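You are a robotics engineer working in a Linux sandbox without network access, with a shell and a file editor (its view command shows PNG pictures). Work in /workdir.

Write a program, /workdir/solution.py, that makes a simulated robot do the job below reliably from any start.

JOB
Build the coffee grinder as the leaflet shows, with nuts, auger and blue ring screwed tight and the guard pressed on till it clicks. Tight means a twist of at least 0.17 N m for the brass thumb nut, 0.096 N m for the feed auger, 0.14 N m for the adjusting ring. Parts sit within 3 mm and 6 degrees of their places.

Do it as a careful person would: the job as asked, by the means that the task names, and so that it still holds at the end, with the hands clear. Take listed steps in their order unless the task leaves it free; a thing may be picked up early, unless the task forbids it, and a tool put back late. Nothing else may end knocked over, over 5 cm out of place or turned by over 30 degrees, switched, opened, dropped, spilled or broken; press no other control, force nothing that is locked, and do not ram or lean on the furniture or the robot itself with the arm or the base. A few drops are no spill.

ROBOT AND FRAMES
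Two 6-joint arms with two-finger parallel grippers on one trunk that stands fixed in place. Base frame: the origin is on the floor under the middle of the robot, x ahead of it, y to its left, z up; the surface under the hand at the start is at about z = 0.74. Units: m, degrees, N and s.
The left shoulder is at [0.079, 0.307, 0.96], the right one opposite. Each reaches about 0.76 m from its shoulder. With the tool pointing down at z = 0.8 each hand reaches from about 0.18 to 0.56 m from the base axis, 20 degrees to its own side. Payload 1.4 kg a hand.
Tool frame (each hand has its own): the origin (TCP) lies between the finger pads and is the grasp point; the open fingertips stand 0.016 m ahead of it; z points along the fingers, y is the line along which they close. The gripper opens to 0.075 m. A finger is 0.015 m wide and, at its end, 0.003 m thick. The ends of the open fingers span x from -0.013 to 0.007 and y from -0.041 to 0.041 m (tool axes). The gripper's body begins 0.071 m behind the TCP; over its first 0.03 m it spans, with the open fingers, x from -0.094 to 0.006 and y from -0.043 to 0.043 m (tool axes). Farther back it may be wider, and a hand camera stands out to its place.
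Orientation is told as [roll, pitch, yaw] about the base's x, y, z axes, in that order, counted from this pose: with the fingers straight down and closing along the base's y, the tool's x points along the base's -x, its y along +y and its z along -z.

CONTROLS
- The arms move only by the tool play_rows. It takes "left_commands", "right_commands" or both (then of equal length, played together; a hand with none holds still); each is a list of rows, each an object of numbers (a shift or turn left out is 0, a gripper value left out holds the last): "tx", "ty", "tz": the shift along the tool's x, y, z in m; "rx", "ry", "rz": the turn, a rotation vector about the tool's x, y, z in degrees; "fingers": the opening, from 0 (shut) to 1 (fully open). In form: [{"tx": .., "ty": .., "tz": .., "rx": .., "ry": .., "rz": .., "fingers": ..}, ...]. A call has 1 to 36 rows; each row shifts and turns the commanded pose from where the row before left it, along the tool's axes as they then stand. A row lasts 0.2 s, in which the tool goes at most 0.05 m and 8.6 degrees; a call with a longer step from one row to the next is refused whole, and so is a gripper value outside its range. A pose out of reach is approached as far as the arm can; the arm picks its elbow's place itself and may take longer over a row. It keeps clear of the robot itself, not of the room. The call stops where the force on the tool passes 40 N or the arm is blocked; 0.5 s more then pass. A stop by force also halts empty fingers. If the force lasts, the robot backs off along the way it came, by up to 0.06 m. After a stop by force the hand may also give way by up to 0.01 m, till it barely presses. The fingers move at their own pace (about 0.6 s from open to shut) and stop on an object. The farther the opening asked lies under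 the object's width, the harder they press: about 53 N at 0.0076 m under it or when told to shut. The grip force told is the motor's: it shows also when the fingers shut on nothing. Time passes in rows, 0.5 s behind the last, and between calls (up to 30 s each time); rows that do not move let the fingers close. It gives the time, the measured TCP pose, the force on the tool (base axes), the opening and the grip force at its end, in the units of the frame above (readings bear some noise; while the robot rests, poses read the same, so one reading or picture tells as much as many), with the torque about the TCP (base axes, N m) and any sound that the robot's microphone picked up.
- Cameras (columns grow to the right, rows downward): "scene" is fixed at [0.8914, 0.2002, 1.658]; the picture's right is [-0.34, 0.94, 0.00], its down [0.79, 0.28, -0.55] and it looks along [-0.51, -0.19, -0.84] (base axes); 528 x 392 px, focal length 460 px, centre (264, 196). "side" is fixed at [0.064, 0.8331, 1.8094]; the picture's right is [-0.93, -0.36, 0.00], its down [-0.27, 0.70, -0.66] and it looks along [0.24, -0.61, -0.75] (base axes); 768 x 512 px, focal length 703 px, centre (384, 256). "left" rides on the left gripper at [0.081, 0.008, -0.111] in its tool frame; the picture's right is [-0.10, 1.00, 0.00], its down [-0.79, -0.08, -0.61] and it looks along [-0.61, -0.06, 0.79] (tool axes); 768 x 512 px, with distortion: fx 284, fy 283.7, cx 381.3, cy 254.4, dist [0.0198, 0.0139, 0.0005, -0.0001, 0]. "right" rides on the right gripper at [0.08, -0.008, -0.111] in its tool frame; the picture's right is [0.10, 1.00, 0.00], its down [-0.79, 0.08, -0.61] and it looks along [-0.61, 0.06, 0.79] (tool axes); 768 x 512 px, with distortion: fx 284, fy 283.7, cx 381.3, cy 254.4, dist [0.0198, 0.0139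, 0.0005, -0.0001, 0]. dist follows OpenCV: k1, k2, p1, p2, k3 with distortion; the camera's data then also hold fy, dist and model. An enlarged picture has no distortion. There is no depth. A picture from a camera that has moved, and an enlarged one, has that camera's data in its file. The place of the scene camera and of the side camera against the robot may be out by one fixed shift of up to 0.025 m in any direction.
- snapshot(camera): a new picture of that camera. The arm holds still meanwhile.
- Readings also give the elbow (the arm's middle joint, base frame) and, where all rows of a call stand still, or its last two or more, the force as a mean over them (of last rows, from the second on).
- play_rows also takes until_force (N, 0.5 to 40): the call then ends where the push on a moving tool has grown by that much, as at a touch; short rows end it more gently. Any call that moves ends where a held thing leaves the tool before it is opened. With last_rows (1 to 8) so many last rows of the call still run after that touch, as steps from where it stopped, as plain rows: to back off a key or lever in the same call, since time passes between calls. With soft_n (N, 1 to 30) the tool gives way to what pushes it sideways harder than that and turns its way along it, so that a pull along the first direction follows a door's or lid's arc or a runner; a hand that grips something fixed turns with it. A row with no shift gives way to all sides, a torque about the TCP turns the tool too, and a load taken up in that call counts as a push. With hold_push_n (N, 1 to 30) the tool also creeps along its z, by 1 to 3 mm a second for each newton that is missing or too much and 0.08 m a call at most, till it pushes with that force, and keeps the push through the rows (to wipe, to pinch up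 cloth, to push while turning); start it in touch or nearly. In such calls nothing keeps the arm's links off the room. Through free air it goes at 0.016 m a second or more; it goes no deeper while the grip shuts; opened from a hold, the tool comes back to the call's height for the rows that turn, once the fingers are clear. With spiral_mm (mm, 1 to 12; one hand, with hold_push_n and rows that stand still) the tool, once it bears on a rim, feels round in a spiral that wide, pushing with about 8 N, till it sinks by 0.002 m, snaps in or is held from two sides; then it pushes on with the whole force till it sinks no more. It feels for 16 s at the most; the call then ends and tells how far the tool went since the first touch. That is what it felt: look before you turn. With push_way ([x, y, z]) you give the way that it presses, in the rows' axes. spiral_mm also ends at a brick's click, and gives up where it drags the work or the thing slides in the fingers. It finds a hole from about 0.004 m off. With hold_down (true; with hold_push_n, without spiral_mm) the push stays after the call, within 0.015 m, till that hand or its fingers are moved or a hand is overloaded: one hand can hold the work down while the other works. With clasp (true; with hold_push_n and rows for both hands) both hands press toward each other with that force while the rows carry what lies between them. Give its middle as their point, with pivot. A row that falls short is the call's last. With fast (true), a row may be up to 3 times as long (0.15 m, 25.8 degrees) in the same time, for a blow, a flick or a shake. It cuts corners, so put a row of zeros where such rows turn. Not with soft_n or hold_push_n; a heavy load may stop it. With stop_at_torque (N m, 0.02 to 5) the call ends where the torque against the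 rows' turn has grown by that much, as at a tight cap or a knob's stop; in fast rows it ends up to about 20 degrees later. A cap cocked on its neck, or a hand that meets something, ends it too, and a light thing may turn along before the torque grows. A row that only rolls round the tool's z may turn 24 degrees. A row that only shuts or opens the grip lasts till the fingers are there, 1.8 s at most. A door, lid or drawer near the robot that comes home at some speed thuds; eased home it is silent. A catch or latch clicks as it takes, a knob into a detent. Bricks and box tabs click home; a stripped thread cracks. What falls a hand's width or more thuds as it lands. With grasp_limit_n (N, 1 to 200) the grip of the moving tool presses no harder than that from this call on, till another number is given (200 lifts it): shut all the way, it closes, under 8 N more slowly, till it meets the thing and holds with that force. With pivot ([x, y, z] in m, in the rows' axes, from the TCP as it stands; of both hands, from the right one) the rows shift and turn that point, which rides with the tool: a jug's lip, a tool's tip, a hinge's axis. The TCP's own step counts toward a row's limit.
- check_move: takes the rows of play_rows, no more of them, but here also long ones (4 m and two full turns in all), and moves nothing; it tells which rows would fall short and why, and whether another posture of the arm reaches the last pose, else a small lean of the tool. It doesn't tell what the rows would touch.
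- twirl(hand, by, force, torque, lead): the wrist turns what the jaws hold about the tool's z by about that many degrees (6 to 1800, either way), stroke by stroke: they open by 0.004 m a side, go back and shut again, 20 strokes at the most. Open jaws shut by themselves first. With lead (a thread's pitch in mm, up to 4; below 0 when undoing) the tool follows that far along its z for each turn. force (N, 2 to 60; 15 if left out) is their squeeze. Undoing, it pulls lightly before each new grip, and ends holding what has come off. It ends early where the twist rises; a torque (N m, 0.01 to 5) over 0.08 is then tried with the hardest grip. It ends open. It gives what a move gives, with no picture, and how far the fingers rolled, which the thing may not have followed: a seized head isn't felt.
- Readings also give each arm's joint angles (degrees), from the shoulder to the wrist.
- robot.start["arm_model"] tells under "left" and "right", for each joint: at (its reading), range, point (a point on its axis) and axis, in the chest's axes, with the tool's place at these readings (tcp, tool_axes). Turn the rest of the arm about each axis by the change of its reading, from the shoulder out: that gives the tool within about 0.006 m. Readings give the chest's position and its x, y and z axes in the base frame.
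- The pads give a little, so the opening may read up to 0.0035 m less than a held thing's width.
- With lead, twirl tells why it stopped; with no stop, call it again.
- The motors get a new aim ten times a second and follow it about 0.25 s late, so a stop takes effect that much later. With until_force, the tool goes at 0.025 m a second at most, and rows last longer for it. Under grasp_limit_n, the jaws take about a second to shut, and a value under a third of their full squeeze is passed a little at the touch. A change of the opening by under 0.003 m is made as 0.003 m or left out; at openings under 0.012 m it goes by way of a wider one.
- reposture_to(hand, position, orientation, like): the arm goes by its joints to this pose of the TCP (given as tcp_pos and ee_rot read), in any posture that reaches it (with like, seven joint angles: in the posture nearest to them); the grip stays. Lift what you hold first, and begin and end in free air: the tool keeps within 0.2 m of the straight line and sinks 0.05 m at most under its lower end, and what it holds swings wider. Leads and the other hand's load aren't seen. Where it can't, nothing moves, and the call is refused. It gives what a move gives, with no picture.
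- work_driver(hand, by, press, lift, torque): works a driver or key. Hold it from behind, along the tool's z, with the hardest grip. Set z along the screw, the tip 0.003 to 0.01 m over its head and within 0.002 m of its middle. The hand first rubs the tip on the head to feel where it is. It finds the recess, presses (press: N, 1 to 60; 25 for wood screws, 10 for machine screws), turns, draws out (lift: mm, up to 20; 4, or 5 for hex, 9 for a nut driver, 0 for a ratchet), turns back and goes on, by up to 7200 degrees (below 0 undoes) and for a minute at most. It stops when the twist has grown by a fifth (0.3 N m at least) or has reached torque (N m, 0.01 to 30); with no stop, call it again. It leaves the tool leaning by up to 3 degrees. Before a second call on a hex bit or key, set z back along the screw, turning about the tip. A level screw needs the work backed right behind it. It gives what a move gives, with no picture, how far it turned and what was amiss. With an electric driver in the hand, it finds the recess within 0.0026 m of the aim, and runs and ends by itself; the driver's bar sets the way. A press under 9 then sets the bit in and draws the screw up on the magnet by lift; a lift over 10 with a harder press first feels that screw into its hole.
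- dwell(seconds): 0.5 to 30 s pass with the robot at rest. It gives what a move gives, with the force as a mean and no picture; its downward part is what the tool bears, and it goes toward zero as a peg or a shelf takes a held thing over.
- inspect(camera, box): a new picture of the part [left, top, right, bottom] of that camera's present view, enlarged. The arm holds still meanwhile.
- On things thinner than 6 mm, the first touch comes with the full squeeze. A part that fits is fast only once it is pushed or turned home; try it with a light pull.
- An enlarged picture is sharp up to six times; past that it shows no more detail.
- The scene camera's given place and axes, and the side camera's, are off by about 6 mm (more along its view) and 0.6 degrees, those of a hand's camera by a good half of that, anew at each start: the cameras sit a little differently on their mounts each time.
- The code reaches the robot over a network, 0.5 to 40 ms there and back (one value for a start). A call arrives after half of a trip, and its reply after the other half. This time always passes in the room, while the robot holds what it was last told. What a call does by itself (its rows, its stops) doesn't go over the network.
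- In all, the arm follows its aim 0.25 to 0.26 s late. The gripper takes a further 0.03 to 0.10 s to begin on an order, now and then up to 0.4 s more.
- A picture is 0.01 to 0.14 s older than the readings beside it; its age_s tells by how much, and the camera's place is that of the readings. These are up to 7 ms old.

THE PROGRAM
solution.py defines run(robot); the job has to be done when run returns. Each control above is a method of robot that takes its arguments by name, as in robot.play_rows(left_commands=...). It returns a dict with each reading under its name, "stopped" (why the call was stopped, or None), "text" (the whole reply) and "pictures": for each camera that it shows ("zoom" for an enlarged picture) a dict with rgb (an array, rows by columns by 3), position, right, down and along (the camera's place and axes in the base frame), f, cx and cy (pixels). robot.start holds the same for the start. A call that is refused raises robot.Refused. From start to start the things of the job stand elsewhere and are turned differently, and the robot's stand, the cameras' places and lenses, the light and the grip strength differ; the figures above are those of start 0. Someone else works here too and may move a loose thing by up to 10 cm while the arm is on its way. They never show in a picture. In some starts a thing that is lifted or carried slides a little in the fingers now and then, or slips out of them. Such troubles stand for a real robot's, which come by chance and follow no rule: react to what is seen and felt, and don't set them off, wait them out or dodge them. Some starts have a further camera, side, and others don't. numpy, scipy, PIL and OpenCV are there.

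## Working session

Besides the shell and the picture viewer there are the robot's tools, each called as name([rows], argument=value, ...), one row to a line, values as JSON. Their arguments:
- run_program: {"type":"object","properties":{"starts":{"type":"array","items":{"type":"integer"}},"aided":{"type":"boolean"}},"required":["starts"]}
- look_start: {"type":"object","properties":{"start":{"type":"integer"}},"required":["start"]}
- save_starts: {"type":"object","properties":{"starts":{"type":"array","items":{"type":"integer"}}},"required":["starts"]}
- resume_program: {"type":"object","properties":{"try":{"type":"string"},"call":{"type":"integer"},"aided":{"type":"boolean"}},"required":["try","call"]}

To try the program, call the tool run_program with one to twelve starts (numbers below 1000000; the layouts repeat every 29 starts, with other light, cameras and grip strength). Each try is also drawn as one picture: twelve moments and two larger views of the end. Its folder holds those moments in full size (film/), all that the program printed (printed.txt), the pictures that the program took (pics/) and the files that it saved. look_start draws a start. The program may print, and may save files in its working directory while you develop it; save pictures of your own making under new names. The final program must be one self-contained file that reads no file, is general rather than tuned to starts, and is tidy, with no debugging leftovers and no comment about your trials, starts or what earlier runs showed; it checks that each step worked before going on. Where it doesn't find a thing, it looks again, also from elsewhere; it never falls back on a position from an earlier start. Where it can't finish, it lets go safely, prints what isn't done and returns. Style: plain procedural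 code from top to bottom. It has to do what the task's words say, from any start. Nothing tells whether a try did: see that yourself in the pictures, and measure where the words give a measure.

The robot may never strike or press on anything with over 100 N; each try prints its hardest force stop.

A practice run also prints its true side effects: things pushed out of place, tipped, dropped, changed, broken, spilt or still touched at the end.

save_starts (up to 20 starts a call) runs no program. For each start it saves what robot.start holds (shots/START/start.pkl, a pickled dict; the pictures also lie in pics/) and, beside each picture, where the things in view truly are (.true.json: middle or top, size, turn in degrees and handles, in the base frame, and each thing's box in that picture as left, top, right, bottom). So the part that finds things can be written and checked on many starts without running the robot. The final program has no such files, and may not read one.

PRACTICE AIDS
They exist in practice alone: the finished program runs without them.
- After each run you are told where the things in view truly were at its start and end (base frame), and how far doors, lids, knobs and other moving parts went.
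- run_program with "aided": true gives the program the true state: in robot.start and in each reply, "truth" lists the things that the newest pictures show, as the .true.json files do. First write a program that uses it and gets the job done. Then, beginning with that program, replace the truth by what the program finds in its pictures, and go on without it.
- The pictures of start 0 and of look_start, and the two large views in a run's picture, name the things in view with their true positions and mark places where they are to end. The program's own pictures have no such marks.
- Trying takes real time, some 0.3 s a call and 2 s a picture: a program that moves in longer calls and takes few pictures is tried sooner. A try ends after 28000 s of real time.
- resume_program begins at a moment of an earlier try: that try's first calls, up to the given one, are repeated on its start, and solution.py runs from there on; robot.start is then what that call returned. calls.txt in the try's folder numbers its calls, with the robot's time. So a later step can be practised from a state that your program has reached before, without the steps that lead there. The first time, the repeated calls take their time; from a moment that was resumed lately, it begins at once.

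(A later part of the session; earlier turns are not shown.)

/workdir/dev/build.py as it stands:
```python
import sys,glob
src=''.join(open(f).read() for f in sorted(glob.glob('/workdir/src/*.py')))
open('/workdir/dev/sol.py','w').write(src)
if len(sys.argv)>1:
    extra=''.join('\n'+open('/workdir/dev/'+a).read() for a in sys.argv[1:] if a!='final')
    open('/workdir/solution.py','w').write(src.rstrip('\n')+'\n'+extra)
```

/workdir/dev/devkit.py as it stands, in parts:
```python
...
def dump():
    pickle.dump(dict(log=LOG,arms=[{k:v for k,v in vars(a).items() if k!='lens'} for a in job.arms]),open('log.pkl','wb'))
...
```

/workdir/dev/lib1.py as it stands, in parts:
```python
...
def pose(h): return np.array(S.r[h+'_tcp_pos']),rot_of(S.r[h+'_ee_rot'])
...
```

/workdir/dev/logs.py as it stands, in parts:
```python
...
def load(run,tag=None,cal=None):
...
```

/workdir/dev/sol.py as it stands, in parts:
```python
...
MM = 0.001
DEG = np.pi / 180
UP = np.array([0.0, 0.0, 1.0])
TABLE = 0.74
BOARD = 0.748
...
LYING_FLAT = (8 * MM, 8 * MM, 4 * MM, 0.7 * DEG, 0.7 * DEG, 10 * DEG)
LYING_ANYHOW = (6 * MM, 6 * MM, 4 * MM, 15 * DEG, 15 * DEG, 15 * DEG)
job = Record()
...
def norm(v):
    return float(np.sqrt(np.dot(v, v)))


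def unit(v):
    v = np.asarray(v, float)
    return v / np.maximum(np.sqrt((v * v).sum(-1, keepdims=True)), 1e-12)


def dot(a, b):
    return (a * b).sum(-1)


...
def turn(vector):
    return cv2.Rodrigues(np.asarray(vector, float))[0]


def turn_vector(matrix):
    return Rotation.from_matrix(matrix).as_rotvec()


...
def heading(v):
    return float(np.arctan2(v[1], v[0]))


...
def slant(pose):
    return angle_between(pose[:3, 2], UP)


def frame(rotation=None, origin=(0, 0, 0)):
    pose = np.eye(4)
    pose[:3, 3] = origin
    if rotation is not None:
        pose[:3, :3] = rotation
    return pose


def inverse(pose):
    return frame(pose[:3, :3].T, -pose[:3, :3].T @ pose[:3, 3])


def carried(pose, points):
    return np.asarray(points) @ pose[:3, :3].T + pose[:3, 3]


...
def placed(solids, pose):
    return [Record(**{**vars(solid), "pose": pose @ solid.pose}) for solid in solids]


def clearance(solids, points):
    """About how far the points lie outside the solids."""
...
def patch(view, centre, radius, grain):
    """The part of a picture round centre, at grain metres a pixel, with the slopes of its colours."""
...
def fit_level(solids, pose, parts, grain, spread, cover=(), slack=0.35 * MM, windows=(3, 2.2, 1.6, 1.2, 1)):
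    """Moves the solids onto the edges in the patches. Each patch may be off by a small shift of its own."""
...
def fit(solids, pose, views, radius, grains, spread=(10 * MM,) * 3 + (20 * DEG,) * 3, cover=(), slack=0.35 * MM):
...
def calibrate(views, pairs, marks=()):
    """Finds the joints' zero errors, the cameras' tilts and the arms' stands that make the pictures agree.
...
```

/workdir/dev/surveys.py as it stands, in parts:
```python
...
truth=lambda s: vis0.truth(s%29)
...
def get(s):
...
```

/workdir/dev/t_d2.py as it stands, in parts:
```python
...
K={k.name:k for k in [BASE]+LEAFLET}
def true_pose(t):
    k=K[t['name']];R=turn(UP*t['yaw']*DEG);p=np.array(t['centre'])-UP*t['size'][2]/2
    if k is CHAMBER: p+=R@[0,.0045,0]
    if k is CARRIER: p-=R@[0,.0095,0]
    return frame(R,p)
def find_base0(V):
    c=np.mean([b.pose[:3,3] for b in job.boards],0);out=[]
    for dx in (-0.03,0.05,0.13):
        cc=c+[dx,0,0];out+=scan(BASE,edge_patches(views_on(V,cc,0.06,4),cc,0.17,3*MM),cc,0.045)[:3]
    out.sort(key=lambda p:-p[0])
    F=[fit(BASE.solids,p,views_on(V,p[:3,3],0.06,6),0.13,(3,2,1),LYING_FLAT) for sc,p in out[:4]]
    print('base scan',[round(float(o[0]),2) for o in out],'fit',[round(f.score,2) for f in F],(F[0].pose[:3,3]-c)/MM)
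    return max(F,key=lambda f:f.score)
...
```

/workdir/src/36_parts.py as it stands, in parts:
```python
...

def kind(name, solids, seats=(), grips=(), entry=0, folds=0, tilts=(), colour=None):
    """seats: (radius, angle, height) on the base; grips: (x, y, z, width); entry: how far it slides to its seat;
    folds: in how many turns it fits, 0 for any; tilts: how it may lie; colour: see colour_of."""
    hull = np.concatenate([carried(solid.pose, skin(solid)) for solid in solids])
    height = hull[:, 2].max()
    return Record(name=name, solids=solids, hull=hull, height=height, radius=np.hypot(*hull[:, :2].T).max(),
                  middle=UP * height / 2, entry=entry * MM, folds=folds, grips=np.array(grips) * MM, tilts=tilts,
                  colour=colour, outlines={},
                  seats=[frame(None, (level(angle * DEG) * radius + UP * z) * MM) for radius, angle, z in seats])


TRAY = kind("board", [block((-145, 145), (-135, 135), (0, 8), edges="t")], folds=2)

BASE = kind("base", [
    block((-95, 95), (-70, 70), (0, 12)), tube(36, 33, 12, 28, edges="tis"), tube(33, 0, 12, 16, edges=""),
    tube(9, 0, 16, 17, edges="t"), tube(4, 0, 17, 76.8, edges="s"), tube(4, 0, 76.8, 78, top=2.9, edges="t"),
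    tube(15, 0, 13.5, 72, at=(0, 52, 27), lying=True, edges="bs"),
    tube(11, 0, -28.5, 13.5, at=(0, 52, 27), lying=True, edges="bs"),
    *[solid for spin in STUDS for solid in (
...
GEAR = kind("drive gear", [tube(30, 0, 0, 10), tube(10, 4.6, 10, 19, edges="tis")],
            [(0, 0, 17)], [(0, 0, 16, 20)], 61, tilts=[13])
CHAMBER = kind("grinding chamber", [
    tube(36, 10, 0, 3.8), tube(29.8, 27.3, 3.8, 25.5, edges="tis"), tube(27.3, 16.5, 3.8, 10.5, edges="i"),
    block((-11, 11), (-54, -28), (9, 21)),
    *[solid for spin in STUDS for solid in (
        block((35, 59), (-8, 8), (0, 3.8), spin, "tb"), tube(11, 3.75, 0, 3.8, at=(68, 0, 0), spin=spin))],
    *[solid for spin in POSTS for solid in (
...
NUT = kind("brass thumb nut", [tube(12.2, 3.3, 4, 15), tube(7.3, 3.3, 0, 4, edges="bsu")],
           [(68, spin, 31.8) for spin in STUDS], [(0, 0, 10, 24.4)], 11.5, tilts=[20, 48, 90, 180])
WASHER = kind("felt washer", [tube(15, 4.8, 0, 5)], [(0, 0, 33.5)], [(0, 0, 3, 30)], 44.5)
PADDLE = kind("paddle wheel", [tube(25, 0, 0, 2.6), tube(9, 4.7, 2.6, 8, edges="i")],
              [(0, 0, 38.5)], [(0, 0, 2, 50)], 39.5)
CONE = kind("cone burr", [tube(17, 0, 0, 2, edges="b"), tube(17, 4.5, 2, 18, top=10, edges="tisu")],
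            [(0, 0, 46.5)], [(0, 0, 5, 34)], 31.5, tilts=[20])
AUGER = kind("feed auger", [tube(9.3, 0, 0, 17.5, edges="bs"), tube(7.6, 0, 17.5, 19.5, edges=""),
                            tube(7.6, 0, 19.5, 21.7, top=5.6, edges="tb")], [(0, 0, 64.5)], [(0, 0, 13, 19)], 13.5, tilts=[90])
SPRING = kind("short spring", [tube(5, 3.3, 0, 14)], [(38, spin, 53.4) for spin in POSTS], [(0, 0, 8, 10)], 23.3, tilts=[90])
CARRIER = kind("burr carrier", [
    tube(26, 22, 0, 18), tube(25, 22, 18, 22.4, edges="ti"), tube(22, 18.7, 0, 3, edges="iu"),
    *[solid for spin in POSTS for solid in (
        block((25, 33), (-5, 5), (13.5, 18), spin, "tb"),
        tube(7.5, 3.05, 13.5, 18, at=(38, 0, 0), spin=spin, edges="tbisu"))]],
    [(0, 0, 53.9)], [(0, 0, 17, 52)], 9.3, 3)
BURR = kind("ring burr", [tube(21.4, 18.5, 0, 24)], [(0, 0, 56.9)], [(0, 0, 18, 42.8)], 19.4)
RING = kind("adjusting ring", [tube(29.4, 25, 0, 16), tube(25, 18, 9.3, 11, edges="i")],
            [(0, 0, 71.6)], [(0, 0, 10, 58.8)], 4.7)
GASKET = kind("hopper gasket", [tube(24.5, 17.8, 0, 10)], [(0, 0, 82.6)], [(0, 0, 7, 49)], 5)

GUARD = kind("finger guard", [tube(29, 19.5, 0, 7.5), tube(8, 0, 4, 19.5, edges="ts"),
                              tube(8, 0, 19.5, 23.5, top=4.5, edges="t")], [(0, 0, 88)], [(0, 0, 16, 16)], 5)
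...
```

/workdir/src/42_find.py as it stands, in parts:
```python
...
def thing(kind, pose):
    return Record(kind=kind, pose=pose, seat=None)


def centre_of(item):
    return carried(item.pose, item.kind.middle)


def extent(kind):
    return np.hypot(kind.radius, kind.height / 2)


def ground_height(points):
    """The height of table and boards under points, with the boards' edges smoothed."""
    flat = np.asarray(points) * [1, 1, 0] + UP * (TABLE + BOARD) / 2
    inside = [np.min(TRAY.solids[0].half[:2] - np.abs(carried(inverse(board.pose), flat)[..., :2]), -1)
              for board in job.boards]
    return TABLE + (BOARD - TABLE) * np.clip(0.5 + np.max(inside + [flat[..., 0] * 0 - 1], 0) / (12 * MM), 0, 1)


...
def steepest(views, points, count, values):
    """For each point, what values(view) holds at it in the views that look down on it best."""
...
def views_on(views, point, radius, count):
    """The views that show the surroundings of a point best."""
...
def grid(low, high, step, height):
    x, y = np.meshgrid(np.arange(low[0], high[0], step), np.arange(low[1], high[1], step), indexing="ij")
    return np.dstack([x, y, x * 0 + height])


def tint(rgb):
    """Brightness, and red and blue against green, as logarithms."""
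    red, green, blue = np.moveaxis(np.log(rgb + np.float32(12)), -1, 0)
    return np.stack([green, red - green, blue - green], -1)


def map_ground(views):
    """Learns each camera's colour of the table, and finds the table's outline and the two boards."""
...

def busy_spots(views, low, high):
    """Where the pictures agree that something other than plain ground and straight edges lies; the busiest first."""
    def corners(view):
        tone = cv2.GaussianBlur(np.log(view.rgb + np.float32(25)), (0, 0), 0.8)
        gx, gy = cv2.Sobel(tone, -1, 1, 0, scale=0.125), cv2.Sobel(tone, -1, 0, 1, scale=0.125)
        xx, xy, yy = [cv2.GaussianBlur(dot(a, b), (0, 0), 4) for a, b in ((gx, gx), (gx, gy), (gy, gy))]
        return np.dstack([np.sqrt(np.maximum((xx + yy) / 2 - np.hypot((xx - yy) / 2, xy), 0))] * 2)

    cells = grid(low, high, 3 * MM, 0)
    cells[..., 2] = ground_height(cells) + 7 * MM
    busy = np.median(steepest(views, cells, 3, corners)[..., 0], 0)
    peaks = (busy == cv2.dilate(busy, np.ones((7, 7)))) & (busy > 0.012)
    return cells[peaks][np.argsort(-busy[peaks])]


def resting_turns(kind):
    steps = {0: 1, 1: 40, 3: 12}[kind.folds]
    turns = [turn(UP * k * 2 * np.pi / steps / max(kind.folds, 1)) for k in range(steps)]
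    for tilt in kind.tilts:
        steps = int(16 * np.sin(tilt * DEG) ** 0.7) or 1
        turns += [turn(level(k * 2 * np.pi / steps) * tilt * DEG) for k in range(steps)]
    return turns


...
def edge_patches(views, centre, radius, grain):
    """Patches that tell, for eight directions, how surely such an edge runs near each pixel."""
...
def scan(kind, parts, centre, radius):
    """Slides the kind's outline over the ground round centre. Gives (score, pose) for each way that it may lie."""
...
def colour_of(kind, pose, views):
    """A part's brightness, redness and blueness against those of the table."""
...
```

```bash
cd /workdir; sed -i 's/BASE = kind("base"/BASE = kind("grinder base"/' src/36_parts.py; python3 dev/build.py; cd dev; python3 t_d2.py
```

```text
base scan [0.45, 0.41, 0.38, 0.32, 0.31, 0.3, 0.28, 0.27, 0.26] fit [np.float64(0.47), np.float64(0.46), np.float64(0.42), np.float64(0.25)] [ 63.27 -14.82   3.26]
31 14.3s [-2.38 13.22  5.97] [-0.48  1.72  1.23]
base scan [0.42, 0.4, 0.38, 0.37, 0.37, 0.36, 0.24, 0.24, 0.24] fit [np.float64(0.69), np.float64(0.69), np.float64(0.6), np.float64(0.6)] [94.91  2.21 -0.2 ]
35 11.0s [ -0.97 -27.21  -2.82] [ 0.05  0.98 -3.05]
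base scan [0.46, 0.42, 0.37, 0.32, 0.3, 0.3, 0.22, 0.22, 0.21] fit [np.float64(0.7), np.float64(0.62), np.float64(0.7), np.float64(0.69)] [ 24.16 -39.34  -0.53]
42 10.5s [-8.99 -4.09 -3.74] [-0.19  1.04 -1.14]
base scan [0.43, 0.39, 0.38, 0.3, 0.29, 0.29, 0.23, 0.23, 0.23] fit [np.float64(0.69), np.float64(0.69), np.float64(0.61), np.float64(0.42)] [28.02 -4.51 -0.15]
45 7.4s [ 5.99  5.33 -6.22] [0.13 1.61 0.68]
base scan [0.41, 0.4, 0.38, 0.37, 0.35, 0.35, 0.23, 0.22, 0.22] fit [np.float64(0.62), np.float64(0.43), np.float64(0.61), np.float64(0.62)] [ 6.43 -8.95 -2.03]
50 11.3s [-6.68  2.53 -5.88] [0.03 0.91 0.62]
base scan [0.41, 0.39, 0.38, 0.29, 0.29, 0.29, 0.26, 0.25, 0.25] fit [np.float64(0.63), np.float64(0.65), np.float64(0.58), np.float64(0.2)] [-12.47  -8.15   0.55]
51 12.1s [-7.04 -1.54 -1.4 ] [-0.26  0.74 -0.26]
drive gear
   31 scan 0.48 fit 0.60 d [ 4. -2.] dz 6.0 tilt 12/12 col [0.12 0.06 0.03] t 0.31 0.58
   35 scan 0.54 fit 0.71 d [ 0. -1.] dz -1.2 tilt 0/0 col [0.28 0.06 0.1 ] t 0.21 0.44
   42 scan 0.54 fit 0.67 d [-2. -1.] dz -1.1 tilt 14/15 col [0.33 0.09 0.05] t 0.24 0.43
   45 scan 0.50 fit 0.60 d [ 0. -1.] dz -2.6 tilt 1/0 col [0.23 0.06 0.09] t 0.29 0.57
   50 scan 0.53 fit 0.65 d [0. 2.] dz -0.4 tilt 0/0 col [0.16 0.04 0.09] t 0.17 0.39
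   51 scan 0.57 fit 0.66 d [-2. -1.] dz 0.6 tilt 15/15 col [0.12 0.05 0.03] t 0.32 0.64
grinding chamber
   31 scan 0.49 fit 0.59 d [ 5. -3.] dz 2.7 tilt 0/0 col [-1.39  0.14  0.02] t 2.18 2.37
   35 scan 0.46 fit 0.64 d [ 1. -1.] dz -2.8 tilt 0/0 col [-1.53  0.14  0.04] t 0.97 3.42
   42 scan 0.45 fit 0.65 d [-2.  1.] dz -4.9 tilt 1/0 col [-1.53  0.14  0.07] t 0.66 2.28
   45 scan 0.48 fit 0.58 d [-1.  0.] dz -5.7 tilt 1/0 col [-1.54  0.16  0.02] t 0.85 2.91
   50 scan 0.50 fit 0.59 d [1. 0.] dz -5.6 tilt 1/0 col [-1.45  0.14  0.05] t 0.64 2.41
   51 scan 0.47 fit 0.56 d [-2.  0.] dz -1.8 tilt 0/0 col [-1.34  0.14 -0.02] t 0.96 3.45
felt washer
   31 scan 0.54 fit 0.67 d [ 4. -3.] dz 4.5 tilt 0/0 col [-0.06  0.16 -0.2 ] t 0.08 0.18
   35 scan 0.56 fit 0.68 d [ 0. -1.] dz -1.0 tilt 0/0 col [ 0.06  0.15 -0.15] t 0.14 0.14
   42 scan 0.56 fit 0.66 d [-3. -1.] dz -2.0 tilt 0/0 col [-0.01  0.19 -0.16] t 0.09 0.09
   45 scan 0.55 fit 0.68 d [0. 0.] dz -3.5 tilt 0/0 col [ 0.03  0.13 -0.13] t 0.14 0.13
   50 scan 0.57 fit 0.67 d [0. 1.] dz -2.8 tilt 0/0 col [ 0.05  0.14 -0.14] t 0.08 0.08
   51 scan 0.60 fit 0.63 d [-2. -0.] dz -0.3 tilt 0/0 col [ 0.03  0.11 -0.12] t 0.15 0.13
paddle wheel
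   31 scan 0.58 fit 0.72 d [ 4. -3.] dz 4.2 tilt 0/0 col [-0.14 -0.4  -0.34] t 0.19 0.16
   35 scan 0.62 fit 0.63 d [-0. -2.] dz -0.9 tilt 0/0 col [-0.24 -0.59 -0.41] t 0.21 0.15
   42 scan 0.57 fit 0.78 d [-3. -0.] dz -2.7 tilt 0/0 col [-0.39 -0.53 -0.36] t 0.12 0.10
   45 scan 0.57 fit 0.58 d [ 0. -1.] dz -4.8 tilt 0/0 col [-0.39 -0.49 -0.4 ] t 0.19 0.17
   50 scan 0.58 fit 0.52 d [1. 2.] dz -5.4 tilt 0/0 col [-0.33 -0.56 -0.41] t 0.13 0.12
   51 scan 0.60 fit 0.72 d [-3. -1.] dz -1.4 tilt 0/0 col [-0.43 -0.59 -0.43] t 0.15 0.17
cone burr
   31 scan 0.59 fit 0.65 d [ 4. -3.] dz 3.1 tilt 16/19 col [-0.46  0.11 -0.05] t 0.27 0.47
   35 scan 0.53 fit 0.51 d [ 0. -1.] dz -0.1 tilt 13/18 col [-0.39  0.09 -0.  ] t 0.26 0.43
   42 scan 0.55 fit 0.57 d [-2. -1.] dz 0.7 tilt 1/0 col [-0.35  0.11 -0.01] t 0.22 0.36
   45 scan 0.47 fit 0.49 d [-1. -2.] dz -3.6 tilt 5/27 col [-0.38  0.12 -0.03] t 0.17 0.34
   50 scan 0.58 fit 0.61 d [-1.  1.] dz -2.1 tilt 17/20 col [-0.45  0.09 -0.04] t 0.15 0.31
   51 scan 0.57 fit 0.57 d [-3. -3.] dz 0.3 tilt 18/18 col [-0.37  0.06 -0.08] t 0.35 0.36
short spring
   31 scan 0.50 fit 0.45 d [4. 3.] dz -0.0 tilt 9/0 col [-0.26  0.14 -0.03] t 0.34 0.34
   31 scan 0.60 fit 0.53 d [2. 3.] dz 1.5 tilt 2/0 col [-0.33  0.11 -0.02] t 0.31 0.39
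   31 scan 0.55 fit 0.51 d [3. 4.] dz 1.3 tilt 5/0 col [-0.43  0.19 -0.08] t 0.27 0.35
   35 scan 0.57 fit 0.50 d [4. 0.] dz -2.6 tilt 4/0 col [-0.23  0.09  0.01] t 0.28 0.39
   35 scan 0.59 fit 0.57 d [ 2. -1.] dz -0.5 tilt 2/0 col [-0.27  0.18 -0.03] t 0.30 0.35
   35 scan 0.56 fit 0.57 d [ 2. -0.] dz -0.5 tilt 0/0 col [-0.23  0.06  0.  ] t 0.27 0.25
   42 scan 0.61 fit 0.64 d [ 4. -1.] dz -2.3 tilt 1/0 col [-0.39  0.22 -0.05] t 0.17 0.22
   42 scan 0.55 fit 0.62 d [ 1. -0.] dz -1.4 tilt 90/90 col [-0.47  0.05 -0.01] t 0.19 0.23
   42 scan 0.63 fit 0.59 d [ 3. -0.] dz -2.5 tilt 4/0 col [-0.37  0.22 -0.04] t 0.17 0.22
   45 scan 0.49 fit 0.65 d [1. 2.] dz -3.4 tilt 1/0 col [-0.46  0.21 -0.11] t 0.23 0.23
   45 scan 0.59 fit 0.55 d [1. 1.] dz -1.7 tilt 6/0 col [-0.45  0.21 -0.08] t 0.20 0.22
   45 scan 0.57 fit 0.65 d [1. 2.] dz -3.7 tilt 0/0 col [-0.41  0.16 -0.05] t 0.19 0.29
   50 scan 0.64 fit 0.70 d [-3. -1.] dz -1.8 tilt 1/0 col [-0.35  0.19 -0.06] t 0.14 0.20
   50 scan 0.55 fit 0.64 d [-2. -1.] dz -2.8 tilt 1/0 col [-0.37  0.19 -0.04] t 0.32 0.34
   50 scan 0.60 fit 0.54 d [-1. -0.] dz -2.4 tilt 2/0 col [-0.36  0.14  0.  ] t 0.27 0.33
   51 scan 0.49 fit 0.54 d [ 3. -2.] dz -1.4 tilt 93/90 col [-0.44  0.05 -0.06] t 0.18 0.22
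   51 scan 0.55 fit 0.54 d [ 4. -1.] dz -2.5 tilt 7/0 col [-0.3   0.16 -0.1 ] t 0.15 0.20
   51 scan 0.60 fit 0.55 d [ 3. -0.] dz -0.4 tilt 1/0 col [-0.4   0.15 -0.05] t 0.21 0.22
burr carrier
   31 scan 0.48 fit 0.48 d [4. 3.] dz 2.5 tilt 0/0 col [-0.9   0.15  0.01] t 0.94 1.63
   35 scan 0.51 fit 0.64 d [2. 1.] dz -3.8 tilt 0/0 col [-0.97  0.16  0.02] t 0.44 1.18
   42 scan 0.55 fit 0.67 d [1. 1.] dz -5.0 tilt 0/0 col [-0.9   0.16  0.07] t 0.49 0.91
   45 scan 0.50 fit 0.63 d [3. 1.] dz -7.8 tilt 0/0 col [-0.91  0.15  0.01] t 0.47 1.59
   50 scan 0.50 fit 0.49 d [-5. -1.] dz -3.3 tilt 0/0 col [-0.92  0.18  0.  ] t 0.56 1.49
   51 scan 0.52 fit 0.46 d [2. 1.] dz -2.2 tilt 0/0 col [-0.76  0.12 -0.03] t 0.47 1.14
ring burr
   31 scan 0.52 fit 0.49 d [ 6. -2.] dz 1.3 tilt 0/0 col [-0.59  0.26 -0.18] t 0.15 0.17
   35 scan 0.59 fit 0.48 d [-0. -2.] dz -1.6 tilt 0/0 col [-0.49  0.26 -0.15] t 0.12 0.13
   42 scan 0.49 fit 0.46 d [-3.  0.] dz -1.8 tilt 0/0 col [-0.42  0.24 -0.07] t 0.13 0.11
   45 scan 0.56 fit 0.50 d [ 1. -0.] dz -5.5 tilt 0/0 col [-0.51  0.24 -0.13] t 0.13 0.18
   50 scan 0.55 fit 0.48 d [2. 1.] dz -3.1 tilt 0/0 col [-0.5   0.23 -0.13] t 0.13 0.12
   51 scan 0.57 fit 0.46 d [-3. -0.] dz -1.1 tilt 0/0 col [-0.32  0.2  -0.18] t 0.11 0.14
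hopper gasket
   31 scan 0.55 fit 0.68 d [2. 4.] dz 1.7 tilt 0/0 col [-0.81  0.87 -0.29] t 0.18 0.17
   35 scan 0.57 fit 0.69 d [2. 1.] dz -4.6 tilt 0/0 col [-1.12  1.1  -0.25] t 0.12 0.12
   42 scan 0.56 fit 0.81 d [ 2. -0.] dz -3.6 tilt 0/0 col [-0.97  1.1  -0.24] t 0.07 0.10
   45 scan 0.51 fit 0.70 d [2. 1.] dz -6.3 tilt 0/0 col [-1.04  1.06 -0.25] t 0.15 0.16
   50 scan 0.53 fit 0.73 d [-3. -1.] dz -4.6 tilt 0/0 col [-1.01  0.99 -0.19] t 0.13 0.11
   51 scan 0.58 fit 0.64 d [3. 1.] dz -3.2 tilt 0/0 col [-0.84  0.94 -0.32] t 0.11 0.10
brass thumb nut
   31 scan 0.52 fit 0.45 d [4. 2.] dz -0.8 tilt 21/46 col [-0.72  0.37 -0.64] t 0.88 0.42
   31 scan 0.61 fit 0.60 d [2. 4.] dz 1.2 tilt 5/0 col [-0.58  0.37 -0.74] t 0.76 0.42
   35 scan 0.61 fit 0.69 d [ 2. -0.] dz -1.3 tilt 4/0 col [-0.63  0.4  -0.78] t 0.55 0.30
   35 scan 0.64 fit 0.69 d [ 3. -1.] dz -0.6 tilt 17/16 col [ 0.01  0.22 -0.59] t 0.58 0.29
   42 scan 0.58 fit 0.69 d [ 2. -1.] dz -0.3 tilt 90/90 col [-0.48  0.32 -0.64] t 0.49 0.26
   42 scan 0.59 fit 0.68 d [ 1. -2.] dz -0.0 tilt 46/43 col [-0.79  0.39 -0.77] t 0.39 0.19
   45 scan 0.63 fit 0.63 d [ 2. -1.] dz -1.8 tilt 23/17 col [-0.06  0.2  -0.5 ] t 0.75 0.40
   45 scan 0.53 fit 0.48 d [2. 2.] dz -3.9 tilt 24/90 col [-0.68  0.23 -0.55] t 0.73 0.47
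   50 scan 0.62 fit 0.66 d [-3. -1.] dz -1.3 tilt 51/51 col [-0.77  0.38 -0.86] t 0.62 0.26
   50 scan 0.53 fit 0.50 d [-2. -3.] dz -5.5 tilt 21/90 col [-0.9   0.26 -0.6 ] t 0.52 0.29
   51 scan 0.61 fit 0.56 d [ 3. -1.] dz -0.3 tilt 3/0 col [-0.58  0.36 -0.74] t 0.59 0.42
   51 scan 0.58 fit 0.52 d [2. 2.] dz -2.8 tilt 4/0 col [-0.54  0.37 -0.82] t 0.80 0.44
feed auger
   31 scan 0.46 fit 0.49 d [ 7. -6.] dz 2.5 tilt 86/0 col [0.06 0.06 0.01] t 0.30 0.25
   35 scan 0.52 fit 0.48 d [ 1. -2.] dz -0.4 tilt 85/90 col [0.1  0.08 0.02] t 0.25 0.28
   42 scan 0.54 fit 0.52 d [-4. -0.] dz -3.1 tilt 4/0 col [0.12 0.13 0.01] t 0.15 0.18
   45 scan 0.57 fit 0.50 d [-1. -1.] dz -0.0 tilt 1/0 col [0.11 0.07 0.05] t 0.34 0.39
   50 scan 0.51 fit 0.44 d [2. 1.] dz 1.0 tilt 94/90 col [-0.08  0.09 -0.  ] t 0.21 0.25
   51 scan 0.46 fit 0.51 d [-4. -1.] dz 1.6 tilt 1/0 col [-0.05  0.07 -0.02] t 0.31 0.36
adjusting ring
   31 scan 0.54 fit 0.58 d [3. 3.] dz 2.2 tilt 0/0 col [-0.98 -0.27  0.58] t 0.12 0.15
   35 scan 0.50 fit 0.76 d [2. 0.] dz -3.0 tilt 0/0 col [-0.87 -0.36  0.66] t 0.14 0.16
   42 scan 0.54 fit 0.80 d [2. 0.] dz -3.5 tilt 0/0 col [-1.   -0.32  0.67] t 0.10 0.11
   45 scan 0.54 fit 0.77 d [2. 2.] dz -5.1 tilt 0/0 col [-1.01 -0.33  0.65] t 0.18 0.24
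   50 scan 0.54 fit 0.80 d [-2. -1.] dz -4.9 tilt 0/0 col [-0.93 -0.34  0.65] t 0.11 0.16
   51 scan 0.55 fit 0.70 d [3. 0.] dz -2.2 tilt 0/0 col [-0.88 -0.22  0.52] t 0.19 0.22
```

```bash
cd /workdir; python3 - <<'EOF'
p='src/42_find.py';s=open(p).read()
a=s.index('def busy_spots');b=s.index('def resting_turns')
new='''def looks(view):
    """For each pixel: its tint against the table's, and how much more than plain ground or a straight edge it shows."""
    tone = cv2.GaussianBlur(np.log(view.rgb + np.float32(25)), (0, 0), 0.8)
    gx, gy = cv2.Sobel(tone, -1, 1, 0, scale=0.125), cv2.Sobel(tone, -1, 0, 1, scale=0.125)
    xx, xy, yy = [cv2.GaussianBlur(dot(a, b), (0, 0), 4) for a, b in ((gx, gx), (gx, gy), (gy, gy))]
    corners = np.sqrt(np.maximum((xx + yy) / 2 - np.hypot((xx - yy) / 2, xy), 0))
    return np.dstack([tint(view.rgb) - view.arm.table, corners])


def chart(views, low, high):
    """What the pictures agree on, over the ground between two corners."""
    cells = grid(low, high, 3 * MM, 0)
    cells[..., 2] = ground_height(cells)
    values = np.median(steepest(views, cells + UP * 7 * MM, 3, looks), 0)
    return Record(cells=cells, colour=values[..., :3], busy=np.minimum(values[..., 3], 0.04), views=views)


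def colour_gap(kind, colour):
    return (((colour - kind.colour) / [0.4, 0.13, 0.17]) ** 2).sum(-1)


def likely_spots(kind, ground, allowed, count):
    blur = max(kind.radius / 2, 4 * MM) / (3 * MM)
    alike = np.float32(np.exp(-0.5 * colour_gap(kind, ground.colour)) * allowed)
    likely = cv2.GaussianBlur(alike, (0, 0), blur) * cv2.GaussianBlur(np.float32(ground.busy * allowed), (0, 0), blur) ** 2
    peaks = (likely == cv2.dilate(likely, np.ones((7, 7)))) & (likely > 0.01 * likely.max())
    return ground.cells[peaks][np.argsort(-likely[peaks])[:count]]


'''
s=s[:a]+new+s[b:]
open(p,'w').write(s)
p='src/36_parts.py';s=open(p).read()
s=s.replace("colour=colour,","colour=np.array(colour),")
s=s.replace("def kind(name, solids, seats=(), grips=(), entry=0, folds=0, tilts=(), colour=None):","def kind(name, colour, solids, seats=(), grips=(), entry=0, folds=0, tilts=()):")
for n,c in {"board":(0,0.35,-0.45),"grinder base":(0,0,0),"drive gear":(0.2,0.06,0.06),"grinding chamber":(-1.47,0.14,0.03),"felt washer":(0.02,0.15,-0.15),"paddle wheel":(-0.32,-0.53,-0.39),"cone burr":(-0.4,0.1,-0.03),"short spring":(-0.37,0.16,-0.05),"burr carrier":(-0.9,0.15,0.01),"ring burr":(-0.47,0.24,-0.14),"hopper gasket":(-0.97,1.0,-0.25),"brass thumb nut":(-0.55,0.34,-0.7),"feed auger":(0.05,0.08,0.01),"adjusting ring":(-0.94,-0.31,0.62),"finger guard":(-1.9,0.14,0.03)}.items():
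    s=s.replace('kind("%s", '%n,'kind("%s", %s, '%(n,c))
open(p,'w').write(s)
EOF
python3 dev/build.py
cat > dev/t_d3.py <<'EOF'
from t_d2 import *
def board_gap(points):
    return np.min([np.max(np.abs(carried(inverse(b.pose),points)[...,:2])-TRAY.solids[0].half[:2],-1) for b in job.boards],0)
def aligned(s,V):
    f=f'/workdir/dev/cache/base{s}.pkl'
    if not os.path.exists(f): pickle.dump(find_base0(V).pose,open(f,'wb'))
    P=pickle.load(open(f,'rb'));T=truth(s);b=true_pose([t for t in T if t['name']=='grinder base'][0]);G=frame(turn(UP*heading((P@inverse(b))[:,0])));G[:3,3]=P[:3,3]-G[:3,:3]@b[:3,3]
    return P,[(K[t['name']],(G@true_pose(t))[:3,3],t) for t in T if t['name']!='grinder base']
if __name__=='__main__':
  for s in (31,35,42,45,50,51):
    V,pairs=get(s);map_ground(V);P,T=aligned(s,V);t=time.time()
    g=chart(V,(0.2,-0.56),(0.8,0.66));mid=np.mean([b.pose[:3,3] for b in job.boards],0)
    allowed=((board_gap(g.cells)<0.05)|((board_gap(g.cells)<0.16)&(np.abs(g.cells[...,1]-mid[1])<0.2)&(np.abs(g.cells[...,0]-mid[0])<0.19)))&(clearance(placed(BASE.solids,P),g.cells+UP*6*MM)>5*MM)
    out=[]
    for k in [CHAMBER,GUARD,CARRIER,RING,GASKET,PADDLE,GEAR,BURR,NUT,CONE,WASHER,AUGER,SPRING]:
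        sp=likely_spots(k,g,allowed,30)
        if k is GUARD: p=sp[0];allowed&=np.linalg.norm((g.cells-p)[...,:2],axis=-1)>k.radius+6*MM;out.append('guard %s'%colour_of(k,frame(None,p),views_on(V,p,0.03,4)))
        for kk,p,tt in T:
            if kk is k:
                d=np.linalg.norm((sp-p)[:,:2],axis=1);out.append('%s %d(%d)'%(k.name.split()[-1][:4],d.argmin(),d.min()/MM))
                allowed&=np.linalg.norm((g.cells-p)[...,:2],axis=-1)>min(k.radius,0.05)+4*MM
    print(s,'%.1f'%(time.time()-t),*out)
EOF
cd dev; python3 t_d3.py | grep -v "base scan"
```

```text
31 5.7 cham 0(20) guard [-1.53  0.2  -0.  ] carr 0(9) ring 0(17) gask 0(11) whee 0(8) gear 0(14) burr 0(6) nut 1(3) nut 0(8) burr 0(10) wash 0(8) auge 2(10) spri 3(9) spri 0(6) spri 1(6)
35 6.4 cham 0(2) guard [-1.31  0.18 -0.01] carr 0(3) ring 0(14) gask 1(11) whee 0(0) gear 3(5) burr 0(4) nut 0(5) nut 2(9) burr 0(8) wash 0(3) auge 0(5) spri 4(7) spri 1(2) spri 0(3)
42 7.2 cham 0(8) guard [-1.66  0.18  0.05] carr 0(2) ring 0(14) gask 0(9) whee 0(2) gear 3(3) burr 0(2) nut 1(5) nut 2(4) burr 0(8) wash 0(3) auge 0(2) spri 3(3) spri 2(6) spri 1(5)
45 6.1 cham 0(8) guard [-1.26  0.15  0.04] carr 0(1) ring 0(11) gask 0(12) whee 0(2) gear 1(9) burr 0(10) nut 2(1) nut 0(3) burr 0(4) wash 0(1) auge 0(0) spri 3(2) spri 2(2) spri 1(4)
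50 4.9 cham 0(1) guard [-1.45  0.23 -0.04] carr 0(5) ring 0(11) gask 0(14) whee 0(3) gear 0(8) burr 0(13) nut 0(7) nut 2(5) burr 1(1) wash 0(2) auge 0(3) spri 3(0) spri 2(2) spri 0(3)
51 6.2 cham 0(5) guard [-1.34  0.15 -0.04] carr 0(3) ring 0(19) gask 0(15) whee 0(5) gear 0(8) burr 0(4) nut 1(7) nut 0(15) burr 0(3) wash 0(4) auge 9(5) spri 5(4) spri 3(3) spri 7(4)
```

```bash
cd /workdir; python3 - <<'EOF'
p='src/42_find.py';s=open(p).read()
s=s.replace("blur = max(kind.radius / 2, 4 * MM) / (3 * MM)","blur = np.clip(0.6 * kind.radius, 4 * MM, 25 * MM) / (3 * MM)")
s+='''

def rating(kind, found, views):
    """How well a fit's edges and colour bear the kind out."""
    return found.score - min(0.025 * colour_gap(kind, colour_of(kind, found.pose, views)), 0.3)


def refit(kind, pose, views, grains, cover=()):
    spread = LYING_ANYHOW if kind.tilts else LYING_FLAT
    return fit(kind.solids, pose, views, extent(kind) + kind.height / 2, grains, spread, cover)


def guesses(kind, views, spots, count):
    """Fits of the kind near the spots, the best first."""
    reach, scans = min(0.7 * kind.radius, 20 * MM) + 6 * MM, []
    grain = np.clip(kind.radius / 25, 1.2 * MM, 2.4 * MM)
    for spot in spots:
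        near = views_on(views, spot, kind.radius, 4)
        for score, pose in scan(kind, edge_patches(near, spot, reach + extent(kind), grain), spot, reach)[:1]:
            scans.append((rating(kind, Record(score=score, pose=pose), near), pose, near))
    found = []
    for _, pose, near in sorted(scans, key=lambda entry: -entry[0])[:count]:
        found.append(refit(kind, pose, near, (grain / MM, grain / MM / 1.5)))
        found[-1].rating = rating(kind, found[-1], near)
    return sorted(found, key=lambda guess: -guess.rating)


def covered(item, points, margin):
    """Whether the ground at the points lies under a thing or close to it."""
    if item.kind.folds:
        solids = placed(item.kind.solids, item.pose)
        gaps = [clearance(solids, points + UP * rise * MM) for rise in (2, 15, 23)]
        return (np.min(gaps, 0) < margin) | (np.linalg.norm((points - item.pose[:3, 3])[..., :2], axis=-1) < 25 * MM)
    return np.linalg.norm((points - centre_of(item))[..., :2], axis=-1) < item.kind.radius + margin


def beside_boards(points):
    return np.min([np.max(np.abs(carried(inverse(board.pose), points)[..., :2]) - TRAY.solids[0].half[:2], -1)
                   for board in job.boards], 0)


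def find_base(views):
    middle, scans = np.mean([board.pose[:3, 3] for board in job.boards], 0), []
    for ahead in (-0.03, 0.05, 0.13):
        spot = middle + [ahead, 0, 0]
        scans += scan(BASE, edge_patches(views_on(views, spot, 0.06, 4), spot, 0.17, 3 * MM), spot, 0.045)[:3]
    found = [refit(BASE, pose, views_on(views, pose[:3, 3], 0.06, 4), (3, 2))
             for _, pose in sorted(scans, key=lambda pair: -pair[0])[:4]]
    return max(found, key=lambda guess: guess.score)


def find_parts(views):
    """Looks for the parts on and round the boards, the plainest ones first."""
    ground = chart(views, (0.2, -0.56), (0.8, 0.66))
    off = np.abs(ground.cells - np.mean([board.pose[:3, 3] for board in job.boards], 0))
    allowed = (beside_boards(ground.cells) < 0.05) | ((off[..., 0] < 0.19) & (off[..., 1] < 0.2))
    allowed &= ~covered(job.base, ground.cells, 5 * MM)
    job.parts = []
    for kind in (CHAMBER, GUARD, CARRIER, RING, GASKET, PADDLE, GEAR, BURR, NUT, CONE, WASHER, AUGER, SPRING):
        spots = likely_spots(kind, ground, allowed, int(np.clip(0.15 / kind.radius, 3, 16)))
        wanted = len(kind.seats)
        for guess in guesses(kind, views, spots, wanted + 2):
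            item = thing(kind, guess.pose)
            if wanted and not any(covered(other, centre_of(item) * [1, 1, 0] + UP * BOARD, 2 * MM) for other in job.parts):
                job.parts.append(item)
                item.rating = guess.rating
                allowed &= ~covered(item, ground.cells, 4 * MM)
                wanted -= 1


def landmarks(item, views):
    """The middle of a thing that lies flat, put at its true height, and the rays on which the pictures show it."""
    kind, radius = item.kind, extent(item.kind) + item.kind.height / 2
    near = [view for view in views_on(views, centre_of(item), kind.radius / 2, 9) if norm(view.pose[:3, 3] - centre_of(item)) < 0.42]
    found = fit(kind.solids, item.pose, near, radius, (1.2, 0.8), LYING_FLAT, slack=0.8 * MM)
    point, sightings = carried(found.pose, kind.middle), []
    for k, shift in found.shifts.items():
        view = near[k]
        part = patch(view, found.pose[:3, 3], radius, 0.7 * MM)
        part.shift = shift
        own = fit_level(kind.solids, found.pose, [part], 0.7 * MM, [1e-6] * 6, slack=2 * MM, windows=(1.5, 1, 1))
        if own.score > 0.4 and own.count > 30:
            ray = (point - view.pose[:3, 3]) @ view.pose[:3, :3] + [*own.shifts[0], 0]
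            sightings.append(([other is view for other in views].index(True), unit(ray)))
    foot = TABLE if kind is BASE else ground_height(point) + (7 * MM if kind in (WASHER, PADDLE) else 0)
    return [(np.array([*point[:2], foot + kind.height / 2]), sightings)] if len(sightings) > 2 else []
'''
open(p,'w').write(s)
p='src/36_parts.py';s=open(p).read()
s=s.replace('"finger guard", (-1.9, 0.14, 0.03)','"finger guard", (-1.45, 0.18, 0)')
open(p,'w').write(s)
EOF
python3 dev/build.py
cat > dev/t_d4.py <<'EOF'
from t_d3 import *
def report(s,tag):
    T=truth(s);A=[];B=[];out=[]
    tp={id(t):(carried(true_pose(t),K[t['name']].middle)) for t in T}
    for it in [job.base]+job.parts:
        c=[t for t in T if t['name']==it.kind.name]
        if c: t=min(c,key=lambda t:norm(tp[id(t)]-centre_of(it)));A.append(centre_of(it));B.append(tp[id(t)]);out.append((it,t))
    A=np.array(A);B=np.array(B);w=np.ones(len(A))
    for _ in range(6):
        ma=w@A/w.sum();mb=w@B/w.sum();a=(A-ma)[:,:2];b=(B-mb)[:,:2];th=np.arctan2(w@(b[:,0]*a[:,1]-b[:,1]*a[:,0]),w@(a*b).sum(1))
        E=A-((B-mb)@turn(UP*th).T+[*ma[:2],mb[2]]);w=1/(1+(np.linalg.norm(E[:,:2],axis=1)/0.002)**2)**2
    print(s,tag,len(job.parts),' '.join('%s%s:%.0f,%.0f,%.0f%s'%(it.kind.name.split()[-1][:4],'(%.2f)'%it.rating if hasattr(it,'rating') else '',*(e/MM),'' if abs(slant(it.pose)/DEG-t['tilt'])<8 else '!t%d/%d'%(slant(it.pose)/DEG,t['tilt'])) for (it,t),e in zip(out,E)))
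    return E
if __name__=='__main__':
  for s in map(int,sys.argv[1:]):
    V,pairs=get(s);map_ground(V);P,T=aligned(s,V);job.base=thing(BASE,P);t=time.time()
    find_parts(V);report(s,'%.0fs'%(time.time()-t));t=time.time()
    marks=[m for it in [job.base]+job.parts if it.kind not in (CONE,NUT,AUGER,SPRING) and slant(it.pose)<4*DEG and (it.kind is BASE or beside_boards(centre_of(it))<0) for m in landmarks(it,V)]
    t1=time.time();calibrate(V,pairs,marks);t2=time.time()
    for it in [job.base]+job.parts:
        f=refit(it.kind,it.pose,views_on(V,centre_of(it),it.kind.radius/2,5),(2,1.2,0.8) if it.kind.radius>0.02 else (1.2,0.8));it.pose=f.pose;it.rating=f.score
    E=report(s,'%d marks %.0f %.0f %.0fs'%(len(marks),t1-t,t2-t1,time.time()-t2));print('   median abs',np.median(np.abs(E),0)/MM,*[(a.offset/DEG,turn_vector(a.stand[:3,:3])/DEG,a.stand[:3,3]/MM) for a in job.arms])
EOF
cd dev; python3 t_d4.py 31 35 42 > /tmp/a & python3 t_d4.py 45 50 51; wait; cat /tmp/a
```

```text
45 42s 16 base:0,-0,-6 cham(0.67):-0,-0,-7 carr(0.65):1,1,-7 ring(0.81):1,1,-6 gask(0.58):-0,2,-5 whee(0.58):0,-1,-5 gear(0.60):0,-1,-3 burr(0.49):1,-1,-6 nut(0.52):-1,-0,-2!t3/17 nut(0.48):2,3,-6!t168/90 burr(0.49):-1,-2,-4!t5/27 wash(0.68):-0,0,-4 auge(0.49):-1,-0,0 spri(0.66):-0,2,-4 spri(0.64):-0,2,-3 spri(0.55):-0,1,-2
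45 10 marks 6 2 4s 16 base(0.47):0,-1,-2 cham(0.55):0,-1,-2 carr(0.40):0,-0,-4 ring(0.79):1,0,-1 gask(0.53):-0,1,-6 whee(0.40):0,-1,-4 gear(0.40):-0,-1,-1 burr(0.46):1,-1,-2 nut(0.52):-2,-0,2!t2/17 nut(0.42):1,0,-5!t158/90 burr(0.31):-3,-1,-3!t11/27 wash(0.39):-1,0,-2 auge(0.37):-2,-1,1 spri(0.53):-0,2,-2 spri(0.64):0,1,-2 spri(0.51):-1,1,-3
   median abs [0.49 1.02 2.28] (array([ 1.15, -0.69, -0.65, -3.  ,  1.11,  2.29]), array([ 0.27, -0.73,  0.  ]), array([11.71,  4.02, -3.47])) (array([-0.74, -0.2 , -0.41, -1.56, -0.1 ,  2.13]), array([-0.09, -0.87,  0.  ]), array([14.01, -1.12, -0.83]))
50 37s 16 base:1,0,-6 cham(0.68):1,1,-6 carr(0.65):-0,-1,-6 ring(0.80):0,-1,-5 gask(0.71):-0,-1,-4 whee(0.51):0,2,-6 gear(0.65):-1,2,-1 burr(0.48):0,1,-3 nut(0.62):-0,-2,-1 nut(0.47):1,-3,-4!t7/90 burr(0.61):-1,1,-2 wash(0.67):-0,1,-3 auge(0.40):4,2,-0!t1/90 spri(0.63):-0,-2,-2 spri(0.57):-0,-1,-2 spri(0.49):0,0,-3!t8/0
50 9 marks 6 2 8s 16 base(0.42):-0,0,-5 cham(0.21):-2,3,-9 carr(0.29):-1,0,-6 ring(0.45):1,-1,-5 gask(0.59):2,-1,-8 whee(0.48):1,1,-6 gear(0.47):1,-1,-6!t11/0 burr(0.47):3,2,-3 nut(0.44):-0,-2,-2 nut(0.43):-0,-3,-6!t16/90 burr(0.29):-4,2,-1 wash(0.40):0,1,-4 auge(0.37):-1,2,-1!t2/90 spri(0.46):1,-2,-2 spri(0.45):-2,-1,-3 spri(0.44):-2,-1,-3!t18/0
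   median abs [1.33 1.09 4.11] (array([ 0.51, -0.16, -0.3 ,  1.03,  1.11, -0.38]), array([ 0.14, -1.19,  0.  ]), array([19.1 ,  3.24, -5.24])) (array([ 0.58, -0.06,  0.07,  0.92,  2.18,  0.61]), array([-0.23, -1.67, -0.  ]), array([26.78, -4.66, -5.48]))
51 44s 16 base:0,0,-1 cham(0.65):0,-1,-2 carr(0.56):1,0,-2 ring(0.68):0,0,-2 gask(0.63):0,0,-3 whee(0.72):-0,-1,-1 gear(0.66):-1,0,1 burr(0.45):0,1,-1 nut(0.55):-1,0,-0 nut(0.51):-0,0,-3 burr(0.55):-1,-0,-0 wash(0.63):-0,-0,-0 auge(0.51):1,-0,1 spri(0.55):0,0,-0 spri(0.54):0,-0,-2 spri(0.45):0,-0,-2
51 9 marks 8 2 6s 16 base(0.61):0,0,-0 cham(0.50):1,-0,-0 carr(0.47):1,0,0 ring(0.67):-0,-0,0 gask(0.70):0,-0,-1 whee(0.64):-0,-0,-0 gear(0.62):-0,0,1 burr(0.44):0,1,-1 nut(0.55):-0,0,1 nut(0.62):-0,-0,-1 burr(0.56):-1,-1,0 wash(0.65):0,0,1 auge(0.50):0,-0,2 spri(0.59):0,0,-1 spri(0.52):0,-1,-0 spri(0.46):-0,-0,0!t99/90
   median abs [0.19 0.17 0.58] (array([-0.04, -0.81, -0.98,  2.24,  0.12, -4.1 ]), array([-0.05,  0.14, -0.  ]), array([-2.32, -0.67, -1.22])) (array([-0.51, -0.22, -0.38,  1.77, -1.76,  0.79]), array([-0.05, -0.56,  0.  ]), array([ 9.06, -0.85, -0.29]))
31 40s 16 base:-3,-3,6 cham(0.66):-0,-7,3 carr(0.59):0,-0,3 ring(0.63):-0,-0,2 gask(0.65):-0,0,2 whee(0.45):-0,-7,1 gear(0.48):1,-5,1 burr(0.51):1,-7,1 nut(0.59):0,1,1 nut(0.43):1,-1,-1!t18/46 burr(0.62):-0,-6,3 wash(0.68):-0,-6,5 auge(0.41):2,-10,3 spri(0.52):-1,0,2 spri(0.52):0,1,1 spri(0.45):212,631,-9!t93/0
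31 9 marks 8 2 4s 16 base(0.63):0,-1,-1 cham(0.68):0,-2,-1 carr(0.50):0,0,0 ring(0.61):-0,-0,-0 gask(0.70):-0,1,-0 whee(0.75):-1,-3,0 gear(0.66):-0,-2,1 burr(0.57):-0,-3,-2 nut(0.59):0,1,-1 nut(0.41):-0,1,0!t27/46 burr(0.59):-0,-2,0 wash(0.71):-1,-3,1 auge(0.44):-0,-5,3 spri(0.31):-1,4,-1 spri(0.44):1,2,1 spri(0.49):212,634,-11!t96/0
   median abs [0.29 2.06 0.62] (array([-0.11, -1.16, -1.26, -0.53, -2.98,  6.85]), array([-0.37,  0.21, -0.  ]), array([-3.39, -7.17, -3.88])) (array([-1.85, -0.42, -0.53,  0.94, -2.36, -0.6 ]), array([ 0.08, -0.32,  0.  ]), array([ 5.15,  2.63, -0.82]))
35 36s 16 base:-1,-0,-3 cham(0.67):1,-1,-3 carr(0.63):-0,1,-3 ring(0.76):0,0,-3 gask(0.67):0,1,-5 whee(0.62):-0,-1,-1 gear(0.68):0,-1,-1 burr(0.52):0,-2,-3 nut(0.68):0,1,-1 nut(0.59):0,-0,-1 burr(0.51):-1,-1,-1 wash(0.68):-0,-1,-1 auge(0.42):0,2,1 spri(0.59):0,1,-1 spri(0.58):-0,0,-1 spri(0.54):0,1,-1
35 10 marks 7 2 8s 16 base(0.69):-1,0,0 cham(0.57):1,-0,-1 carr(0.52):0,1,-1 ring(0.78):1,0,-1 gask(0.50):0,1,-8 whee(0.70):-0,-0,-1 gear(0.70):0,-0,-2 burr(0.51):0,-1,-2 nut(0.65):1,1,-1 nut(0.61):0,-0,-2 burr(0.51):-0,-0,-2 wash(0.70):-0,-0,0 auge(0.43):-1,2,-1 spri(0.46):4,32,-1 spri(0.44):-1,-0,-0 spri(0.44):-2,-0,-1
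   median abs [0.39 0.39 0.87] (array([-3.83, -0.12, -0.56,  4.  , -3.14, -1.09]), array([-0.36, -1.31, -0.  ]), array([ 21.14,  -5.97, -12.07])) (array([ 2.49, -1.29, -0.48, -2.7 ,  0.07, -0.42]), array([-0.06, -0.55, -0.  ]), array([ 8.74, -0.78, -7.88]))
42 40s 16 base:0,0,-4 cham(0.69):-0,-0,-4 carr(0.66):-1,1,-4 ring(0.79):-0,1,-4 gask(0.80):-0,0,-4 whee(0.78):-0,-0,-3 gear(0.66):-0,0,-1 burr(0.49):1,1,-3 nut(0.62):0,-0,-0 nut(0.58):1,3,-0 burr(0.54):1,-0,1 wash(0.66):-1,-1,-2 auge(0.53):-0,-1,-3 spri(0.65):0,0,-2 spri(0.61):0,-0,-2 spri(0.49):-0,-1,0!t0/90
42 8 marks 6 2 7s 16 base(0.69):1,-0,-0 cham(0.62):0,-0,-0 carr(0.69):-0,-0,-1 ring(0.81):0,-0,-0 gask(0.56):-1,1,-5 whee(0.75):-0,-0,-0 gear(0.66):-0,0,1 burr(0.45):1,1,-2 nut(0.67):0,-1,2 nut(0.65):0,-0,-0 burr(0.54):0,-0,2 wash(0.41):-1,-0,-1 auge(0.49):0,0,-1!t8/0 spri(0.64):0,-0,0 spri(0.67):-0,0,0 spri(0.49):-0,0,-0!t4/90
   median abs [0.35 0.17 0.48] (array([-0.82, -0.34, -0.23,  3.12, -0.07,  0.87]), array([-0.07, -0.35, -0.  ]), array([ 5.59, -1.05, -3.01])) (array([ 0.72, -0.16, -0.11,  0.84, -0.35, -1.3 ]), array([ 0.04, -0.81, -0.  ]), array([12.99,  0.5 , -1.41]))
```

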